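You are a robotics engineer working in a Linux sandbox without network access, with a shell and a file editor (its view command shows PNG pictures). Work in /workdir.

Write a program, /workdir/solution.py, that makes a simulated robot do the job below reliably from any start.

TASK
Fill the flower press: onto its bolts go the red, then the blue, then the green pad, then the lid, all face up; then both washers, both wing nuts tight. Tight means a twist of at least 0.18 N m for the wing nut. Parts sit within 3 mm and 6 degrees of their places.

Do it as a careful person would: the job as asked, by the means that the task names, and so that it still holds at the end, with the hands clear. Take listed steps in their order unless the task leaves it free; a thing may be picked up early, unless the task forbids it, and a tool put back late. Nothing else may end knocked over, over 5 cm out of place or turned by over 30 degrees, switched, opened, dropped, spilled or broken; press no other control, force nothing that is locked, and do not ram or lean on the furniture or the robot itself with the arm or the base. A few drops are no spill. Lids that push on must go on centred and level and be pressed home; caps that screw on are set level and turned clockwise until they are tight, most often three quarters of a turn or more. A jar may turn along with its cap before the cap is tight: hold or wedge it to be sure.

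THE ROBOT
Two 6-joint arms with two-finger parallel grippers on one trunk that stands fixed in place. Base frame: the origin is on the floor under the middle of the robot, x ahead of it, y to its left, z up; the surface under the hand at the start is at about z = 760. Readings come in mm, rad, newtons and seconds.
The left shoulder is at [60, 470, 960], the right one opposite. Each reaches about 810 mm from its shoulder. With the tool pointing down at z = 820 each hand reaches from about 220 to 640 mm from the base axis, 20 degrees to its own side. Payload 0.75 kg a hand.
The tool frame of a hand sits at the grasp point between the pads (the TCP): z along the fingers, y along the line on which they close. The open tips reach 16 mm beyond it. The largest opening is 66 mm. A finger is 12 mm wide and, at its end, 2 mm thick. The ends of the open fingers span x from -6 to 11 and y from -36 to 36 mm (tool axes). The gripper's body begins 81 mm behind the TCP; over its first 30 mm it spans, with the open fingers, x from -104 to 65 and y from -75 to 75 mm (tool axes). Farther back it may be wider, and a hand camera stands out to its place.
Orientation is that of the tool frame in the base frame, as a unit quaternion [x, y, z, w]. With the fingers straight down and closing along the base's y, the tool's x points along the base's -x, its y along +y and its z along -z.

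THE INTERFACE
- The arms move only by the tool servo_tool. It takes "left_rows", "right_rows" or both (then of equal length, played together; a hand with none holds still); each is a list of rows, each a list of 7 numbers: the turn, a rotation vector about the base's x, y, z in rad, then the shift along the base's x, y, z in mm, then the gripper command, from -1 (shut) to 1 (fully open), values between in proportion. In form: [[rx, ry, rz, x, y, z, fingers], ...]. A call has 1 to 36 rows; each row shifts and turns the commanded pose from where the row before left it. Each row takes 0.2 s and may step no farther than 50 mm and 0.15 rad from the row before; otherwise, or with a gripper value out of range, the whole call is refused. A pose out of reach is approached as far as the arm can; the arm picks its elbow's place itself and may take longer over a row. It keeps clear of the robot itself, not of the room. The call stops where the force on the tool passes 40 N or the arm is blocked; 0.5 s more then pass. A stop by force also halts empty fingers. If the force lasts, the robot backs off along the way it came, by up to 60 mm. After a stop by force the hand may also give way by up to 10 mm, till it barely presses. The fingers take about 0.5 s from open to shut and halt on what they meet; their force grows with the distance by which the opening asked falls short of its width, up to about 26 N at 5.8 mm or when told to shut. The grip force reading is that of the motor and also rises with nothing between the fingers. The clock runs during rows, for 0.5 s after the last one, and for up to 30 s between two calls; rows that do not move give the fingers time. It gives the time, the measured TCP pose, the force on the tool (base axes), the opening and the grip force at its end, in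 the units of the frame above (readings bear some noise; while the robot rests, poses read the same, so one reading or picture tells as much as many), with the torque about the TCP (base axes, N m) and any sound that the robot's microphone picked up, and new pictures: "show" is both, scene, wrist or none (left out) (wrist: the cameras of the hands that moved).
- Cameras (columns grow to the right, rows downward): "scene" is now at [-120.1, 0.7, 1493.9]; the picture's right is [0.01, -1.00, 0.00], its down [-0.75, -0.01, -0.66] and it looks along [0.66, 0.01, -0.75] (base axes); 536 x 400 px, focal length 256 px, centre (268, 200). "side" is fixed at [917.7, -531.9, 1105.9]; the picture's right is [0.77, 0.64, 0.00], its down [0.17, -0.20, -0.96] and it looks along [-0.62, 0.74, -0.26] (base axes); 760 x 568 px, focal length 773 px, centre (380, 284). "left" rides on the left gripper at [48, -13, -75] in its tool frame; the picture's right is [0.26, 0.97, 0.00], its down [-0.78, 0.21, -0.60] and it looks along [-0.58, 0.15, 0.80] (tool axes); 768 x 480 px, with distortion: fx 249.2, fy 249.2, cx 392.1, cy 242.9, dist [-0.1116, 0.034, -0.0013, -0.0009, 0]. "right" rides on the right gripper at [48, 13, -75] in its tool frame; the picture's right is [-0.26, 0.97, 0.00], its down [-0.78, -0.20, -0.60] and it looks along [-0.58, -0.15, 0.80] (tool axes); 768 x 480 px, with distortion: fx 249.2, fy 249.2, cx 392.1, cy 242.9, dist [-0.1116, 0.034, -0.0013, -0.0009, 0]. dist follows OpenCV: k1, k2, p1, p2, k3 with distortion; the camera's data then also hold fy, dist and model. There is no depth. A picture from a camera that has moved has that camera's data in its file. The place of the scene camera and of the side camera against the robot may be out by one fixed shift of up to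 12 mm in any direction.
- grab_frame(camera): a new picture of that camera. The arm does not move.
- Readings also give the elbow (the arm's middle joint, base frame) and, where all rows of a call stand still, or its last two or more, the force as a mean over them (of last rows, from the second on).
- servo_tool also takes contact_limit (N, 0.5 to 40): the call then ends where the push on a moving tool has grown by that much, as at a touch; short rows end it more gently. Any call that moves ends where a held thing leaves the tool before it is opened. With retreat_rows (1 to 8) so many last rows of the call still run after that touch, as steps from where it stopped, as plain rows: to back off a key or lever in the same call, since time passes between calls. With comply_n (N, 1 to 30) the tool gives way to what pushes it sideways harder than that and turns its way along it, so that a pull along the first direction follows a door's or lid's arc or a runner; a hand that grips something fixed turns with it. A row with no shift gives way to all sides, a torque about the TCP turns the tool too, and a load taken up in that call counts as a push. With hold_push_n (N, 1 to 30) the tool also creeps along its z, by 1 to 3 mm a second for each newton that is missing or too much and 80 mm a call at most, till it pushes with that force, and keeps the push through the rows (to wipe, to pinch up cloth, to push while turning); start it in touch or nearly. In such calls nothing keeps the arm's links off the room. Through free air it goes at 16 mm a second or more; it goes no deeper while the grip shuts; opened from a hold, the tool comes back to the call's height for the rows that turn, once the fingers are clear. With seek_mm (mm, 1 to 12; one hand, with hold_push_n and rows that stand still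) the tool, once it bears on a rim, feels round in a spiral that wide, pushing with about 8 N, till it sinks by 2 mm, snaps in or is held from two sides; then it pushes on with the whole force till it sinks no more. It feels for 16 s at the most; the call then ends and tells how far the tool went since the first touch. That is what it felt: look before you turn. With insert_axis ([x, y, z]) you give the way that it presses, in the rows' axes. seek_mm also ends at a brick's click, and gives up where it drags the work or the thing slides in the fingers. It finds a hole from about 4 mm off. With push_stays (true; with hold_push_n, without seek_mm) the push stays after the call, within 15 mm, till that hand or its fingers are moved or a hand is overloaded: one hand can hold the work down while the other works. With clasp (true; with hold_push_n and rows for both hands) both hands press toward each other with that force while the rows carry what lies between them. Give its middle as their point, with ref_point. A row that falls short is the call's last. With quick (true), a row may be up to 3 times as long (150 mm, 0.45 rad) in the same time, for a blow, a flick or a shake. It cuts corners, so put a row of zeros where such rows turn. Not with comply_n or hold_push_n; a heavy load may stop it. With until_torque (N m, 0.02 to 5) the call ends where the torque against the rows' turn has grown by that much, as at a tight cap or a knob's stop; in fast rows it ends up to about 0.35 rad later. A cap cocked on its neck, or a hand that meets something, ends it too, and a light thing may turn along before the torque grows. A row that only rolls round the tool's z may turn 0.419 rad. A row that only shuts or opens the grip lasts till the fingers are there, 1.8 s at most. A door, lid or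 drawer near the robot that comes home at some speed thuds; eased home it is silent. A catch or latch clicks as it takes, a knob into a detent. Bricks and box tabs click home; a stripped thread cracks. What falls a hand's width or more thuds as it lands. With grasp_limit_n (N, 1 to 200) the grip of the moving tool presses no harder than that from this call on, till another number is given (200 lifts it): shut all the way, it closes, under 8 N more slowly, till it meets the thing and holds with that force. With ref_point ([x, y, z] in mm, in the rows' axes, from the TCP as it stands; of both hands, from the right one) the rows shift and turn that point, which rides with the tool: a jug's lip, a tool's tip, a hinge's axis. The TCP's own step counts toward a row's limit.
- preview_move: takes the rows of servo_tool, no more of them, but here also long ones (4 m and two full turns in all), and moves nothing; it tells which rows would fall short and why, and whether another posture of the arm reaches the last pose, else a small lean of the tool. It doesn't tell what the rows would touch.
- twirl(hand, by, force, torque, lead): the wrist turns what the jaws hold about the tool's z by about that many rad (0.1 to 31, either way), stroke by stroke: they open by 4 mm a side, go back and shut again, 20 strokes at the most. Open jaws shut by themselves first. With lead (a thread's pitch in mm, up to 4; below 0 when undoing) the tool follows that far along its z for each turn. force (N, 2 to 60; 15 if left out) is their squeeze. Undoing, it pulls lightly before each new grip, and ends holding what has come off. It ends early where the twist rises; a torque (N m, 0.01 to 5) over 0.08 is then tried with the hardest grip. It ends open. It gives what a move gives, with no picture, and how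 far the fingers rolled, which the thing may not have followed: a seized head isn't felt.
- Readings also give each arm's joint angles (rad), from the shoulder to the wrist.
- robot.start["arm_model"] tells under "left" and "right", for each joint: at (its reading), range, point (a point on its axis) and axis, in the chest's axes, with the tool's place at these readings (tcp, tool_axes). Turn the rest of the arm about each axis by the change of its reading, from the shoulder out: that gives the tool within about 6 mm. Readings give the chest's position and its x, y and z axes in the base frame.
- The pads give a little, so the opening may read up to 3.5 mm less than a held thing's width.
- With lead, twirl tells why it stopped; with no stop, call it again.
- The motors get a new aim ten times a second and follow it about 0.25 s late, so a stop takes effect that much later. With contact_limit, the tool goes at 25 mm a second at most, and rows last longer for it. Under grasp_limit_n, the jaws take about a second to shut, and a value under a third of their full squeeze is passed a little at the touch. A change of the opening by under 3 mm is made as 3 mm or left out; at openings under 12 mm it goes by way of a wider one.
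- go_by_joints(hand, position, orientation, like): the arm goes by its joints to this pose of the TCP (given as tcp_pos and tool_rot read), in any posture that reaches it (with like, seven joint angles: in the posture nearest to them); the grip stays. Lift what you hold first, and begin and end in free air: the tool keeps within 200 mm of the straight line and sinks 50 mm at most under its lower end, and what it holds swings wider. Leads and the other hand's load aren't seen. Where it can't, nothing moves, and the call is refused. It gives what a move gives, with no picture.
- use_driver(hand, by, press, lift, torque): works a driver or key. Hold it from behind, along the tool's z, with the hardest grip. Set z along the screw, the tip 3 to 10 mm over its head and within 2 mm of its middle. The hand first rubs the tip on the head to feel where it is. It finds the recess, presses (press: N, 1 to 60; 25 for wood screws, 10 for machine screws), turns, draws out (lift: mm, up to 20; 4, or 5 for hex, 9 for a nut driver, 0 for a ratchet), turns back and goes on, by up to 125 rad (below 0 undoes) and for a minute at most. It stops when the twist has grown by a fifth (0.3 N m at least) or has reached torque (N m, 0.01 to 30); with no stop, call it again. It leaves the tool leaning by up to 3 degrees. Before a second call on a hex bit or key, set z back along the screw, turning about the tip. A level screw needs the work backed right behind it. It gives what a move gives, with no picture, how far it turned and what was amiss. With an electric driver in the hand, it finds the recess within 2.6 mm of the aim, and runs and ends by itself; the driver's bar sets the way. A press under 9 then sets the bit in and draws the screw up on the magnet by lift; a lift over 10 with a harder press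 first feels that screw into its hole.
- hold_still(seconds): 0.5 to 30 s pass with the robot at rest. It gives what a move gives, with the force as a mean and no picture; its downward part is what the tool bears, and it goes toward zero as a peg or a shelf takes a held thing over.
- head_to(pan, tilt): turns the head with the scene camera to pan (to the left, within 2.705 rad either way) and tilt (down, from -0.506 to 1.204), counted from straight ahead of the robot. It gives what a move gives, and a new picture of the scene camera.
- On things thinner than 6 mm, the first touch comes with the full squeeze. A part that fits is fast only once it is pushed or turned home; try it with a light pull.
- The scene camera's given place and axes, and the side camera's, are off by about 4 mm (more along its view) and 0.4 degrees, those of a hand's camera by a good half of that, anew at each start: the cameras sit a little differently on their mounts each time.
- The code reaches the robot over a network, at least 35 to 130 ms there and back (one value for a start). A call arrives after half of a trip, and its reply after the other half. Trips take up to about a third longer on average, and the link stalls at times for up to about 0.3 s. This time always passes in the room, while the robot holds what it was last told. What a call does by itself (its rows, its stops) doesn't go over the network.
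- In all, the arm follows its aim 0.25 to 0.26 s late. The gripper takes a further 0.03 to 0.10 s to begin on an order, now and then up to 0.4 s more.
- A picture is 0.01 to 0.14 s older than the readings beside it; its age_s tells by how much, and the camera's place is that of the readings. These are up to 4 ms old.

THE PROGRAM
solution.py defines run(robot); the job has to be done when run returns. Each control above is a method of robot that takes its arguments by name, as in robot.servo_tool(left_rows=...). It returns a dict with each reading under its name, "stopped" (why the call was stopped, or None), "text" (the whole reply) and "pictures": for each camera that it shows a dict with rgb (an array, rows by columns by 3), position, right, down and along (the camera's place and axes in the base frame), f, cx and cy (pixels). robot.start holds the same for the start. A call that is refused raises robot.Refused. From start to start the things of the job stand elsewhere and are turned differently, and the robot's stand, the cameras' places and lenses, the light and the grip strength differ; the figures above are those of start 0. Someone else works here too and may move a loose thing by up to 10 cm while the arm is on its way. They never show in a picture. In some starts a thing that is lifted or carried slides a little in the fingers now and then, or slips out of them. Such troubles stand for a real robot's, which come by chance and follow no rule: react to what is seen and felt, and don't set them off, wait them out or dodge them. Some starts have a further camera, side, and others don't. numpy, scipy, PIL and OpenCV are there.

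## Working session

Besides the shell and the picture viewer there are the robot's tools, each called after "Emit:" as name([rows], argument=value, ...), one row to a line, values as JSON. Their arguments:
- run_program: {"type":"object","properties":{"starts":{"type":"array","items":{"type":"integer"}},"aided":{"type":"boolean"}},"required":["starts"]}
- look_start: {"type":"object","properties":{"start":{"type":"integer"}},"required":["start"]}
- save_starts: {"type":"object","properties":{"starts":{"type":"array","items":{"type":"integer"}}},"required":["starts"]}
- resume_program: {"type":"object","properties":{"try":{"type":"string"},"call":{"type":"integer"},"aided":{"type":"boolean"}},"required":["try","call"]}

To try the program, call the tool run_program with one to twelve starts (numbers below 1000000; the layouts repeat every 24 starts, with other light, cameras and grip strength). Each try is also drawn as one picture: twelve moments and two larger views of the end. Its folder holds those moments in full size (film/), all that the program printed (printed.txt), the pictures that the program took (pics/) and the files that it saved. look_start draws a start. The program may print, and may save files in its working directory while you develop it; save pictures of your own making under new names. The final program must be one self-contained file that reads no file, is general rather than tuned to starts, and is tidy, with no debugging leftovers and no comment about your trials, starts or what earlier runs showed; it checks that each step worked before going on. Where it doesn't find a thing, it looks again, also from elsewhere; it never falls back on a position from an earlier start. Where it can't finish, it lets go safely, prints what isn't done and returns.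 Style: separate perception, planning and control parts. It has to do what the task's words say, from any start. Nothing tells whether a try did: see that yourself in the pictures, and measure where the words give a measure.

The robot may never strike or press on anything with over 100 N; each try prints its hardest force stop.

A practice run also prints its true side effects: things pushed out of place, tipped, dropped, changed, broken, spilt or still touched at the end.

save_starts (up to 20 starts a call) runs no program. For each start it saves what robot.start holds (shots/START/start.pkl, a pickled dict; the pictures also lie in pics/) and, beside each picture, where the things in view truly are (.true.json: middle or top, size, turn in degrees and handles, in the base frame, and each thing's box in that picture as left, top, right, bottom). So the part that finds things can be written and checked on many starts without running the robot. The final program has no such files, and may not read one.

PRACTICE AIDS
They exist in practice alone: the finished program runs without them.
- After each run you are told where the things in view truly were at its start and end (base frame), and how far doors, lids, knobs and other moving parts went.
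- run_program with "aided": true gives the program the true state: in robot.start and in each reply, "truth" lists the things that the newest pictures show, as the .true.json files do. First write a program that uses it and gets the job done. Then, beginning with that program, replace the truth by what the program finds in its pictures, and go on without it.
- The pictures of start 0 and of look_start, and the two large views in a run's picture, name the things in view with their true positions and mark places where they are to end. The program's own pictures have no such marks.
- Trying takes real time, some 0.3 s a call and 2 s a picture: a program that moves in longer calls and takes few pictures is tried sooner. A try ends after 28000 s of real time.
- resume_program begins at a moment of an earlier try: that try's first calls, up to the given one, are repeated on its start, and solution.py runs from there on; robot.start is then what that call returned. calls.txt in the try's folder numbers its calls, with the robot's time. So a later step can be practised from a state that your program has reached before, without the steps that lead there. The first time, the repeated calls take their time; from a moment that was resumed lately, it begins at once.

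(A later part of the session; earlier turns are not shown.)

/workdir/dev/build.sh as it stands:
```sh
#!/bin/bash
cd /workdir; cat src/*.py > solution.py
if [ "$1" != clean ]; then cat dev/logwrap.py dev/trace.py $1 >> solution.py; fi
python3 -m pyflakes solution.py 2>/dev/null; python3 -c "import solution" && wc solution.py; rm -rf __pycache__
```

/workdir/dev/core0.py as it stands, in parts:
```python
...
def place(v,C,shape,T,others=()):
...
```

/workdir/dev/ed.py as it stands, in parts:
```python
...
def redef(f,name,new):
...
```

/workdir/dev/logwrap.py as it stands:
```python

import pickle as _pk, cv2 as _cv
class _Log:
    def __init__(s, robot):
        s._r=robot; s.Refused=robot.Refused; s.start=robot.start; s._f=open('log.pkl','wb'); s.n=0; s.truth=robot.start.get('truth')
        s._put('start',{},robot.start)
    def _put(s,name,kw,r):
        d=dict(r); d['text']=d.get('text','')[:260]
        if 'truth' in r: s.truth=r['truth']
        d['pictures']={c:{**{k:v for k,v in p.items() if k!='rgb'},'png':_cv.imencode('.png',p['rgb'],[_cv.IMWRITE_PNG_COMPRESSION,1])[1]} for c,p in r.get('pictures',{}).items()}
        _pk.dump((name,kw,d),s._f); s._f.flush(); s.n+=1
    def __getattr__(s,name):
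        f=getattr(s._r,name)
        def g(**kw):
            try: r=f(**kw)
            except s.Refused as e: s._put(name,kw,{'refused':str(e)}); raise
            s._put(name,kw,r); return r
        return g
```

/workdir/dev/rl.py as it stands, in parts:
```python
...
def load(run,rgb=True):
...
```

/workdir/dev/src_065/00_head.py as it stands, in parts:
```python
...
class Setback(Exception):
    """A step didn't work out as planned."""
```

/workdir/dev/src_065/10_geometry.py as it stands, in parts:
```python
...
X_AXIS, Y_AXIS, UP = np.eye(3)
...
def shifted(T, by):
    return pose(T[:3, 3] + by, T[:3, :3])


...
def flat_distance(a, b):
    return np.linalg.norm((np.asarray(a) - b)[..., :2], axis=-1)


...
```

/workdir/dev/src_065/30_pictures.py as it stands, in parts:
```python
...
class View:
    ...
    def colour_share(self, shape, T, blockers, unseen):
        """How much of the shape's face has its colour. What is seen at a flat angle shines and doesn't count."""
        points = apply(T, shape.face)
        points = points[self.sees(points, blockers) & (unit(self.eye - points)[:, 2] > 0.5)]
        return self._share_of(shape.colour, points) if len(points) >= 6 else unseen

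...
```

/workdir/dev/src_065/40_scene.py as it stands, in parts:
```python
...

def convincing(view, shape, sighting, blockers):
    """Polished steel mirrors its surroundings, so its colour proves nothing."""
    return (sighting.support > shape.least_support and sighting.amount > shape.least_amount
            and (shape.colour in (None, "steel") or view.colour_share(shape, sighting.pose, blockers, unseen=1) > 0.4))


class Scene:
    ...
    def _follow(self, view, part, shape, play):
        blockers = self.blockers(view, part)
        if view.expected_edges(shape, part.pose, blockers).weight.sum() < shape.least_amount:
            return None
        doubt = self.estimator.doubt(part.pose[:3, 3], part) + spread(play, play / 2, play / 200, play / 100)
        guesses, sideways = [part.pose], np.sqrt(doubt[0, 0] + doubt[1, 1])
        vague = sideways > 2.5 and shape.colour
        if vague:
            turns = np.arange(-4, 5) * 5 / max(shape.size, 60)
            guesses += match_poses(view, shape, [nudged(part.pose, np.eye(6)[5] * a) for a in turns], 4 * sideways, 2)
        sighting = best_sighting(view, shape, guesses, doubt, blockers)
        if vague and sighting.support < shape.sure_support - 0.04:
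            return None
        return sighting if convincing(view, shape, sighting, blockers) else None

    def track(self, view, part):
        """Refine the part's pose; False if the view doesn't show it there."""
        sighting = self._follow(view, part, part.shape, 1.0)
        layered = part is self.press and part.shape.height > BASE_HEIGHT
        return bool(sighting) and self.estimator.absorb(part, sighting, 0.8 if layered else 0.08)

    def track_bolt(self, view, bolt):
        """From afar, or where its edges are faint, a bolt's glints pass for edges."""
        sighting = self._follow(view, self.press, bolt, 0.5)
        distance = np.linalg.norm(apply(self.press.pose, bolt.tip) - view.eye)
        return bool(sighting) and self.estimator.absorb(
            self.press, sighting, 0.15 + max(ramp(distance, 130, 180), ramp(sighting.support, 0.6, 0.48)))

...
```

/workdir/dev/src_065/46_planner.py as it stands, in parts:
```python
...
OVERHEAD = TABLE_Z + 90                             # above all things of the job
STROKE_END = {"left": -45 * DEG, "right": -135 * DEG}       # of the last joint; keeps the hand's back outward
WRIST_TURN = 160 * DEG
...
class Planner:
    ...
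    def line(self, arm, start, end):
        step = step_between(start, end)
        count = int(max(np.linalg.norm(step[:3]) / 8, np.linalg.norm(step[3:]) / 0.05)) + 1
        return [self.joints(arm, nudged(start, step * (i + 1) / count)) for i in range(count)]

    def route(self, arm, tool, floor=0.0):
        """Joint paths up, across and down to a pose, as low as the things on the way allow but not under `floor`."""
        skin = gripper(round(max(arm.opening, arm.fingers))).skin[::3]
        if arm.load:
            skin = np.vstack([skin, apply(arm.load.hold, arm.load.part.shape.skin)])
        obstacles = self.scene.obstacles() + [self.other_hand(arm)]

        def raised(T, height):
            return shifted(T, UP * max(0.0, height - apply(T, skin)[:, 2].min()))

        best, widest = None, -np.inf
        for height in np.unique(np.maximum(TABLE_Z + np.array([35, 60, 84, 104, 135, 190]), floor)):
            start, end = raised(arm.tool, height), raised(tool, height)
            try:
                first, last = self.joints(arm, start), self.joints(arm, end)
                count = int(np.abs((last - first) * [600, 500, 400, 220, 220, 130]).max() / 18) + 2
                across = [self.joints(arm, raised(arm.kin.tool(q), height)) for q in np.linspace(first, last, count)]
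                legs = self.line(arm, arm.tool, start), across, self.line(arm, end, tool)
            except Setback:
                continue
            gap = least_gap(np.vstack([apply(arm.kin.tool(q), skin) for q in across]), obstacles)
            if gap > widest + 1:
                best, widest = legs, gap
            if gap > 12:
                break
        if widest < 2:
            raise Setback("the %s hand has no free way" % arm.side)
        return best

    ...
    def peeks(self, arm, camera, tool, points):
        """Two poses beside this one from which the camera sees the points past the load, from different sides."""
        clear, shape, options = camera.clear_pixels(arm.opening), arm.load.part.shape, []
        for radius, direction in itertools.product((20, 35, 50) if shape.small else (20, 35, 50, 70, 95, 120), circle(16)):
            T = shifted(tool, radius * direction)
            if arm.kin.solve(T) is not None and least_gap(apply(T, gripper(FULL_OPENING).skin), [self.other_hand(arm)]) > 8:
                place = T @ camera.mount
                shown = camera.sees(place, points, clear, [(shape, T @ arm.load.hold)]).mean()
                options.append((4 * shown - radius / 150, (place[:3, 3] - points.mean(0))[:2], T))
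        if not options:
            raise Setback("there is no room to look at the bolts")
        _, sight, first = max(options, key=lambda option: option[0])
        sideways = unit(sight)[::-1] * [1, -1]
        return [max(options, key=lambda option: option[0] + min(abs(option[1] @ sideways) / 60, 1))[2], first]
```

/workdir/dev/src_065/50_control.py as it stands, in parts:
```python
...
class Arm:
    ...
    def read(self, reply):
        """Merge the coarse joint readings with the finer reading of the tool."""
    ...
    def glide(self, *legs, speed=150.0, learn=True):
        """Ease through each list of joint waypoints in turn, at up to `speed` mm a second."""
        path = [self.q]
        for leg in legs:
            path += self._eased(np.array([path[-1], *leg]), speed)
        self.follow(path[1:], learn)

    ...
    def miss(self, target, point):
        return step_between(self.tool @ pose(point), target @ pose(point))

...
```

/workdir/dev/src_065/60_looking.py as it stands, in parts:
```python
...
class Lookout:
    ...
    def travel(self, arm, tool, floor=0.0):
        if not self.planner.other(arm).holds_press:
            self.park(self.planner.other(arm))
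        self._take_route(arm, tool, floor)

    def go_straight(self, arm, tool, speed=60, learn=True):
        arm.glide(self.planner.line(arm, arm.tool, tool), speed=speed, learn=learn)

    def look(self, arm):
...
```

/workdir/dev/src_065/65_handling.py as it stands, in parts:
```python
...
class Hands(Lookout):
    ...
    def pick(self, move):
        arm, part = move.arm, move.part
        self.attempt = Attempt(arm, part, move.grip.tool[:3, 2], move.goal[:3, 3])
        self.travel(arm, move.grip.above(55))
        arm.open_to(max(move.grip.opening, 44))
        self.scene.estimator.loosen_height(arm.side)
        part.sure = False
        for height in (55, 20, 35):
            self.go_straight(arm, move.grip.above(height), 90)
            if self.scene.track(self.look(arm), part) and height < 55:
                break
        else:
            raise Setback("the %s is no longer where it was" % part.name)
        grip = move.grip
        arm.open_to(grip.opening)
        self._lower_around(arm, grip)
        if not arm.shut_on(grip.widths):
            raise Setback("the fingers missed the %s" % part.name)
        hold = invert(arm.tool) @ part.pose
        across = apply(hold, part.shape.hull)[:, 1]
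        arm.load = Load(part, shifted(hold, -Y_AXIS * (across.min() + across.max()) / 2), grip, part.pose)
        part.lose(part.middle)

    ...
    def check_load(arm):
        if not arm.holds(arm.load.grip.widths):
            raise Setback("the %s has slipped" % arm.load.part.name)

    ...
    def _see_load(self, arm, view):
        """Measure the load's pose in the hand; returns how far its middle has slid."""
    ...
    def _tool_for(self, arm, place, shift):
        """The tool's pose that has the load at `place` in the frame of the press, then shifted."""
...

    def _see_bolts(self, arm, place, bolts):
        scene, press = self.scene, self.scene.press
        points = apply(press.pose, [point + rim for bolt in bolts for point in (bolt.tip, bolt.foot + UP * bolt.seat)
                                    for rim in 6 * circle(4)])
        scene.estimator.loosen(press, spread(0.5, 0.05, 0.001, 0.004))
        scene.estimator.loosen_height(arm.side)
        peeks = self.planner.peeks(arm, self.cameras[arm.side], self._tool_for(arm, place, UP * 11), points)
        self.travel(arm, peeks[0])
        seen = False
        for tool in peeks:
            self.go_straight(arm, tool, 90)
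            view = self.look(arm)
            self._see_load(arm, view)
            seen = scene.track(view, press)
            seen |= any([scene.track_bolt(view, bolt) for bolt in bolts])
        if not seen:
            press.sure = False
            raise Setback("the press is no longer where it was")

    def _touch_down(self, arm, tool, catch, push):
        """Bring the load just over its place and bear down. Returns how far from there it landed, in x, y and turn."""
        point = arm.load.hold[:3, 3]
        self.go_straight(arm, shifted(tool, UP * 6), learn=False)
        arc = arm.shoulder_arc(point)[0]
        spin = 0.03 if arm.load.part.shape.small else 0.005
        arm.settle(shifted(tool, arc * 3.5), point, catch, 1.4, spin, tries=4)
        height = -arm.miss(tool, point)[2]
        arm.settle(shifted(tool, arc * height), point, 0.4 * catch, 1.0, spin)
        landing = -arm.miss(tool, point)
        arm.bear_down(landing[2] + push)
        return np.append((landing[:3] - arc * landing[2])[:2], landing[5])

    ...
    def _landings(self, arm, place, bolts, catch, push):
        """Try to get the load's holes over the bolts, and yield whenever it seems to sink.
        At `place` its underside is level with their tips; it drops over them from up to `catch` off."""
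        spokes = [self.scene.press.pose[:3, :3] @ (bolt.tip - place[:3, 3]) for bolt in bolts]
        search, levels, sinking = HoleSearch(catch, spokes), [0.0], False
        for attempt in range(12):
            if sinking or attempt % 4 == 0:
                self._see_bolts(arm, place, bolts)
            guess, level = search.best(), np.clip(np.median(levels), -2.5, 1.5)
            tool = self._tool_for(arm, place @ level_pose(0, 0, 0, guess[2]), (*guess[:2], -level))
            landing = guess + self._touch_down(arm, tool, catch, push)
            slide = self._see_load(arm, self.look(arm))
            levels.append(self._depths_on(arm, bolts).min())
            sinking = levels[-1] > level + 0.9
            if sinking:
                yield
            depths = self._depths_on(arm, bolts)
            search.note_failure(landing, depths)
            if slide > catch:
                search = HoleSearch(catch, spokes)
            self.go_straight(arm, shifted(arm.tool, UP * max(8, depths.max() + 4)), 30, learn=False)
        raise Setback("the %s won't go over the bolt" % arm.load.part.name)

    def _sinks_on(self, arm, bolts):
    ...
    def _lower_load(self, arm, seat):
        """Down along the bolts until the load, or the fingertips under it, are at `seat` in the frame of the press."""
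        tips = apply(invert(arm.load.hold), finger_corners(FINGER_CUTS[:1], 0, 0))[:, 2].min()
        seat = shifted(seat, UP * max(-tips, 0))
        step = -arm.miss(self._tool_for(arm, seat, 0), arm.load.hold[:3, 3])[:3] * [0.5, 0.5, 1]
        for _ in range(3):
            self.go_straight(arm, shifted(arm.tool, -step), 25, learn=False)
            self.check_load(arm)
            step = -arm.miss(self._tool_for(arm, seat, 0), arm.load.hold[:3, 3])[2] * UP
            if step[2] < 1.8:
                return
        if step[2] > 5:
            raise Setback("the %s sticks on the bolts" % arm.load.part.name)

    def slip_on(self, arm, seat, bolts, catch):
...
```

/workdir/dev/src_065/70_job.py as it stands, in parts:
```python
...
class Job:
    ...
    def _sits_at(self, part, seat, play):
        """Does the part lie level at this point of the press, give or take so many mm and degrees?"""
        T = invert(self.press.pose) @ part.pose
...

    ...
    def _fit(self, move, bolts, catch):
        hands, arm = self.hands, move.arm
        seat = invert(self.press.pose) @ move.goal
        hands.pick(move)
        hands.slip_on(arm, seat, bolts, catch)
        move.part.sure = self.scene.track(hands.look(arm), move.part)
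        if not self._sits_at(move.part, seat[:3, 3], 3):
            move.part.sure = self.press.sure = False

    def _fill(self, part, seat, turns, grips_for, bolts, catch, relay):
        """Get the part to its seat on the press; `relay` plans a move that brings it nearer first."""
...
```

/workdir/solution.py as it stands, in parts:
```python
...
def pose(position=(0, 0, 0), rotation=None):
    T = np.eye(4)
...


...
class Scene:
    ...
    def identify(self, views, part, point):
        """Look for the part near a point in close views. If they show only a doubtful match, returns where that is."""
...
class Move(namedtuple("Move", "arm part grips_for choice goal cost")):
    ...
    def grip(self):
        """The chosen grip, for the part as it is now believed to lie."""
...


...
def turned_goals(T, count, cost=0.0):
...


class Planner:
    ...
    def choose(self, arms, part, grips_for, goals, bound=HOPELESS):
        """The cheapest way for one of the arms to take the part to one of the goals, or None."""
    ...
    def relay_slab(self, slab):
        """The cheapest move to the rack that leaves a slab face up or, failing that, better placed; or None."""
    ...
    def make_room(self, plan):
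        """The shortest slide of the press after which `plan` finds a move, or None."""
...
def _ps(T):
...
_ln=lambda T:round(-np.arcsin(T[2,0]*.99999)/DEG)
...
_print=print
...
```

View /workdir/viz/a.png

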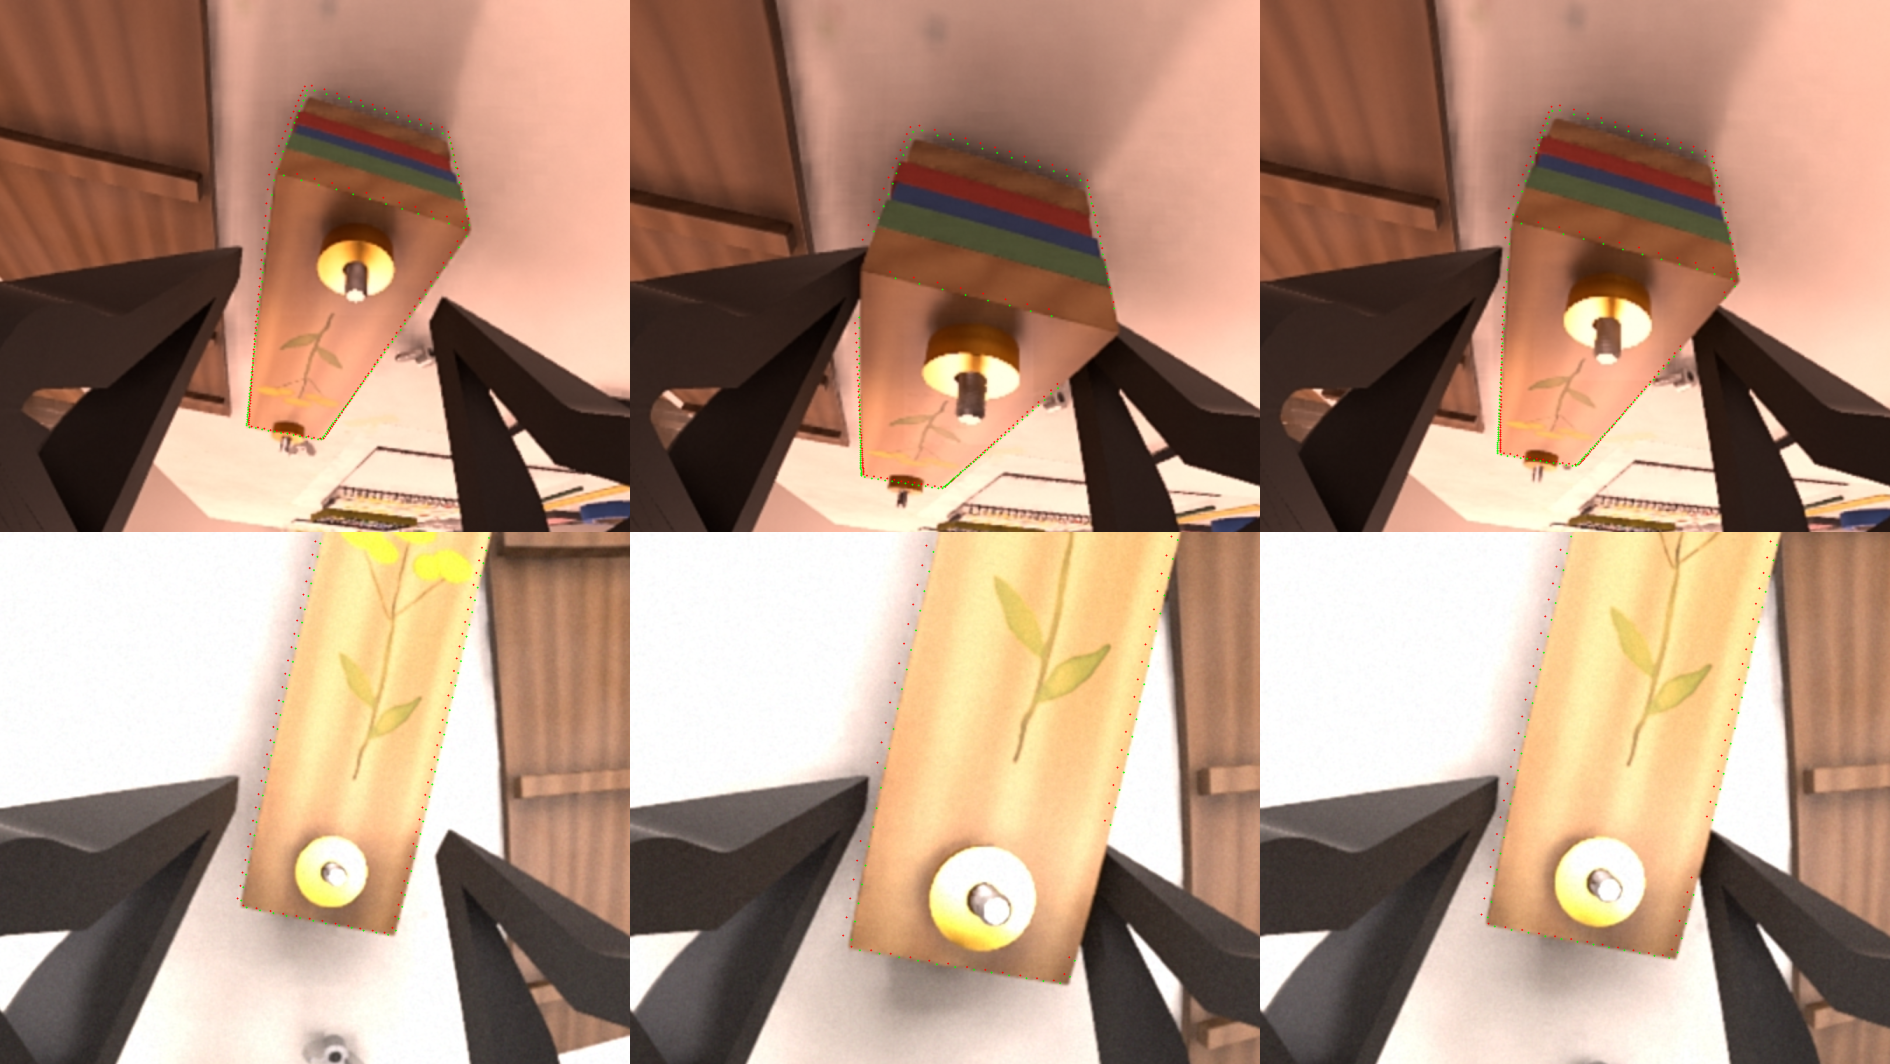

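```bash
cd /workdir; cat dev/ed.py; python3 - <<'E'
import re
def sub(f,a,b):
    s=open('src/'+f).read(); assert s.count(a)==1,(f,a,s.count(a)); open('src/'+f,'w').write(s.replace(a,b))
# tracking without colour when the outline is just where it was awaited
sub('40_scene.py','''def convincing(view, shape, sighting, blockers):
    """Polished steel mirrors its surroundings, so its colour proves nothing."""
    return (sighting.support > shape.least_support and sighting.amount > shape.least_amount
            and (shape.colour in (None, "steel") or view.colour_share(shape, sighting.pose, blockers, unseen=1) > 0.4))
''','''def convincing(view, shape, sighting, blockers, awaited=False):
    """Polished steel mirrors its surroundings, so its colour proves nothing. Nor is the colour, which glare may bleach,
    needed of a sure outline just where it was awaited."""
    by_outline = shape.colour in (None, "steel") or (awaited and sighting.support > shape.sure_support)
    return (sighting.support > shape.least_support and sighting.amount > shape.least_amount
            and (by_outline or view.colour_share(shape, sighting.pose, blockers, unseen=1) > 0.4))
''')
sub('40_scene.py','''        return sighting if convincing(view, shape, sighting, blockers) else None
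''','''        return sighting if convincing(view, shape, sighting, blockers, awaited=not vague) else None
''')
# peeks as shifts
sub('46_planner.py','''        """Two poses beside this one from which the camera sees the points past the load, from different sides."""''',
 '''        """Two level shifts of this pose after which the camera sees the points past the load, from different sides."""''')
sub('46_planner.py','''(place[:3, 3] - points.mean(0))[:2], T))''','''(place[:3, 3] - points.mean(0))[:2], radius * direction))''')
sub('46_planner.py','''            if gap > 12:
''','''            if gap > (SLIDING_ROOM if arm.load else 12):
''')
sub('46_planner.py','''STROKE_END =''','''SLIDING_ROOM = 24.0                                 # to be left under a load, which may slide in the fingers
STROKE_END =''')
sub('65_handling.py','''    def _see_bolts(self, arm, place, bolts):
''','''    def _hop(self, arm, tool, learn=True):
        """From one pose just above the bolts to another; a longer way is taken higher up."""
        rise = UP * 17 * (flat_distance(arm.tool[:3, 3], tool[:3, 3]) > 12)
        stations = [arm.tool, shifted(arm.tool, rise), shifted(tool, rise), tool] if rise.any() else [arm.tool, tool]
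        arm.glide(*(self.planner.line(arm, *ends) for ends in zip(stations, stations[1:])), speed=70, learn=learn)

    def _see_bolts(self, arm, place, bolts):
''')
sub('65_handling.py','''        self.travel(arm, peeks[0])
        seen = False
        for tool in peeks:
            self.go_straight(arm, tool, 90)
            view = self.look(arm)
            self._see_load(arm, view)
            seen = scene.track(view, press)
            seen |= any([scene.track_bolt(view, bolt) for bolt in bolts])
''','''        self.travel(arm, self._tool_for(arm, place, peeks[0] + UP * 11))
        seen = False
        for shift in peeks:
            self._hop(arm, self._tool_for(arm, place, shift + UP * 11))
            view = self.look(arm)
            self._see_load(arm, view)
            seen = scene.track(view, press)
            seen |= all([scene.track_bolt(view, bolt) for bolt in bolts])
''')
sub('65_handling.py','''        self.go_straight(arm, shifted(tool, UP * 6), learn=False)
''','''        self._hop(arm, shifted(tool, UP * 6), learn=False)
''')
sub('65_handling.py','''        raise Setback("the %s won't go over the bolt" % arm.load.part.name)
''','''        self.scene.press.sure = False
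        raise Setback("the %s won't go over the bolt" % arm.load.part.name)
''')
sub('65_handling.py','''        for _ in range(3):
            self.go_straight(arm, shifted(arm.tool, -step), 25, learn=False)
            self.check_load(arm)
            step = -arm.miss(self._tool_for(arm, seat, 0), arm.load.hold[:3, 3])[2] * UP
            if step[2] < 1.8:
                return
        if step[2] > 5:
            raise Setback("the %s sticks on the bolts" % arm.load.part.name)
''','''        for near_enough in (2, 4, 6):
            self.go_straight(arm, shifted(arm.tool, -step), 25, learn=False)
            self.check_load(arm)
            step = -arm.miss(self._tool_for(arm, seat, 0), arm.load.hold[:3, 3])[2] * UP
            if step[2] < near_enough:
                return
        raise Setback("the %s sticks on the bolts" % arm.load.part.name)
''')
sub('70_job.py','''        if not self._sits_at(move.part, seat[:3, 3], 3):
''','''        if not (move.part.sure and self._sits_at(move.part, seat[:3, 3], 3)):
''')
sub('70_job.py','''        part.sure = False
        if not move:
''','''        part.sure = self.press.sure = False
        if not move:
''')
E
grep -n "def _fit" -A10 src/70_job.py; grep -c "" /dev/null; grep -h -A6 "_sinks_on -> True" runs/0[56]*/trace.txt | grep "_follow" | awk '{print $5,$6,$7,($NF=="None")}' | sed 's/[0-9]\.[0-9]*//' | sort | uniq -c
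```

```text
def sub(f,a,b):
    import glob
    f=glob.glob('/workdir/src/%s*'%f)[0] if '/' not in f else f
    s=open(f).read(); assert s.count(a)==1,(f,s.count(a),a); open(f,'w').write(s.replace(a,b))
def redef(f,name,new):
    "replace a whole def or class"
    import glob,ast
    f=glob.glob('/workdir/src/%s*'%f)[0]; s=open(f).read(); L=s.split('\n')
    cls,_,fn=name.rpartition('.'); t=ast.parse(s)
    if cls: t=[n for n in t.body if getattr(n,'name',0)==cls][0]
    ns=[n for n in ast.walk(t) if isinstance(n,(ast.FunctionDef,ast.ClassDef)) and n.name==fn]; assert len(ns)==1,(name,len(ns)); n=ns[0]
    a=min([n.lineno]+[d.lineno for d in n.decorator_list])-1
    if new.strip(): L[a:n.end_lineno]=new.strip('\n').split('\n')
    else: L[a:n.end_lineno+1]=[]
    open(f,'w').write('\n'.join(L))
69:    def _fit(self, move, bolts, catch):
70-        hands, arm = self.hands, move.arm
71-        seat = invert(self.press.pose) @ move.goal
72-        hands.pick(move)
73-        hands.slip_on(arm, seat, bolts, catch)
74-        move.part.sure = self.scene.track(hands.look(arm), move.part)
75-        if not (move.part.sure and self._sits_at(move.part, seat[:3, 3], 3)):
76-            move.part.sure = self.press.sure = False
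77-
78-    def _fill(self, part, seat, turns, grips_for, bolts, catch, relay):
79-        """Get the part to its seat on the press; `relay` plans a move that brings it nearer first."""
0
    116 blue pad Slab 0
      1 blue pad Slab 1
    134 green pad Slab 0
      3 green pad Slab 1
    124 lid Slab  0
      5 lid Slab None 1
     45 red pad Slab 0
      2 red pad Slab 1
    201 washer Washer  0
     12 washer Washer None 1
     36 wing nut Nut 0
      2 wing nut Nut 1
```

```bash
cd /workdir; python3 - <<'E'
import sys; sys.path.insert(0,'dev'); from ed import *
redef('65','Hands._hop','''
    def _hop(self, arm, tool, learn=True):
        """From one pose just above the bolts to another; a longer way is taken higher up, in case the load slides."""
        stations = [arm.tool, tool]
        if flat_distance(arm.tool[:3, 3], tool[:3, 3]) > 12:
            stations[1:1] = [shifted(T, UP * 17) for T in stations]
        arm.glide(*(self.planner.line(arm, *ends) for ends in zip(stations, stations[1:])), speed=70, learn=learn)
''')
E
dev/build.sh; cat > /tmp/c325.py <<'E'
import sys,pickle; sys.path.insert(0,'/workdir/dev')
import os; os.chdir('/tmp')
exec(open('/workdir/solution.py').read())
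_say=lambda *a:None
class U(pickle.Unpickler):
    def persistent_load(s,i): return globals().get(i)
    def find_class(s,m,n):
        return globals()[n] if n in globals() and m not in sys.modules else super().find_class(m,n)
job,views,part,point,_=U(open('/workdir/runs/065_start325/case_136_red.pkl','rb')).load()
sc=job.scene; pl=job.planner
sc.identify(views,part,point); _print(_ps(part.pose),part.sure,_ps(sc.press.pose))
sc.identify(views,sc.press,sc.press.middle); _print('press',_ps(sc.press.pose),sc.press.sure)
sc.identify(views,part,point); _print(_ps(part.pose),part.sure)
goals=turned_goals(sc.press.pose@pose(UP*sc.press.shape.height),2)
for m in (pl.choose(job.arms.values(),part,stacking_grips,goals),pl.relay_slab(part)):
    _print(m and (m.arm.side,m.grips_for.__name__,m.cost,_ps(m.goal),_ln(m.grip.tool)))
m=pl.make_room(lambda:pl.relay_slab(part)); _print(m and (m.arm.side,m.cost,_ps(m.goal)))
E
export OMP_NUM_THREADS=1 OPENBLAS_NUM_THREADS=1; python3 /tmp/c325.py
```

```text
  2987  17633 150774 solution.py
(496.7 59.1 771.0 y84.0 t24.0) True (502.7 59.2 759.6 y84.6 t0.1)
press (529.4 56.2 760.0 y84.0 t0.1) True
(496.7 59.1 771.0 y84.0 t24.0) True
('left', 'stacking_grips', np.float64(3.2105262807404182), '(529.4 56.2 774.0 y84.0 t0.1)', 18)
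('left', 'slab_grips', np.float64(2.164236733818491), '(333.7 -36.1 773.0 y87.5 t0.0)', 9)
None
```

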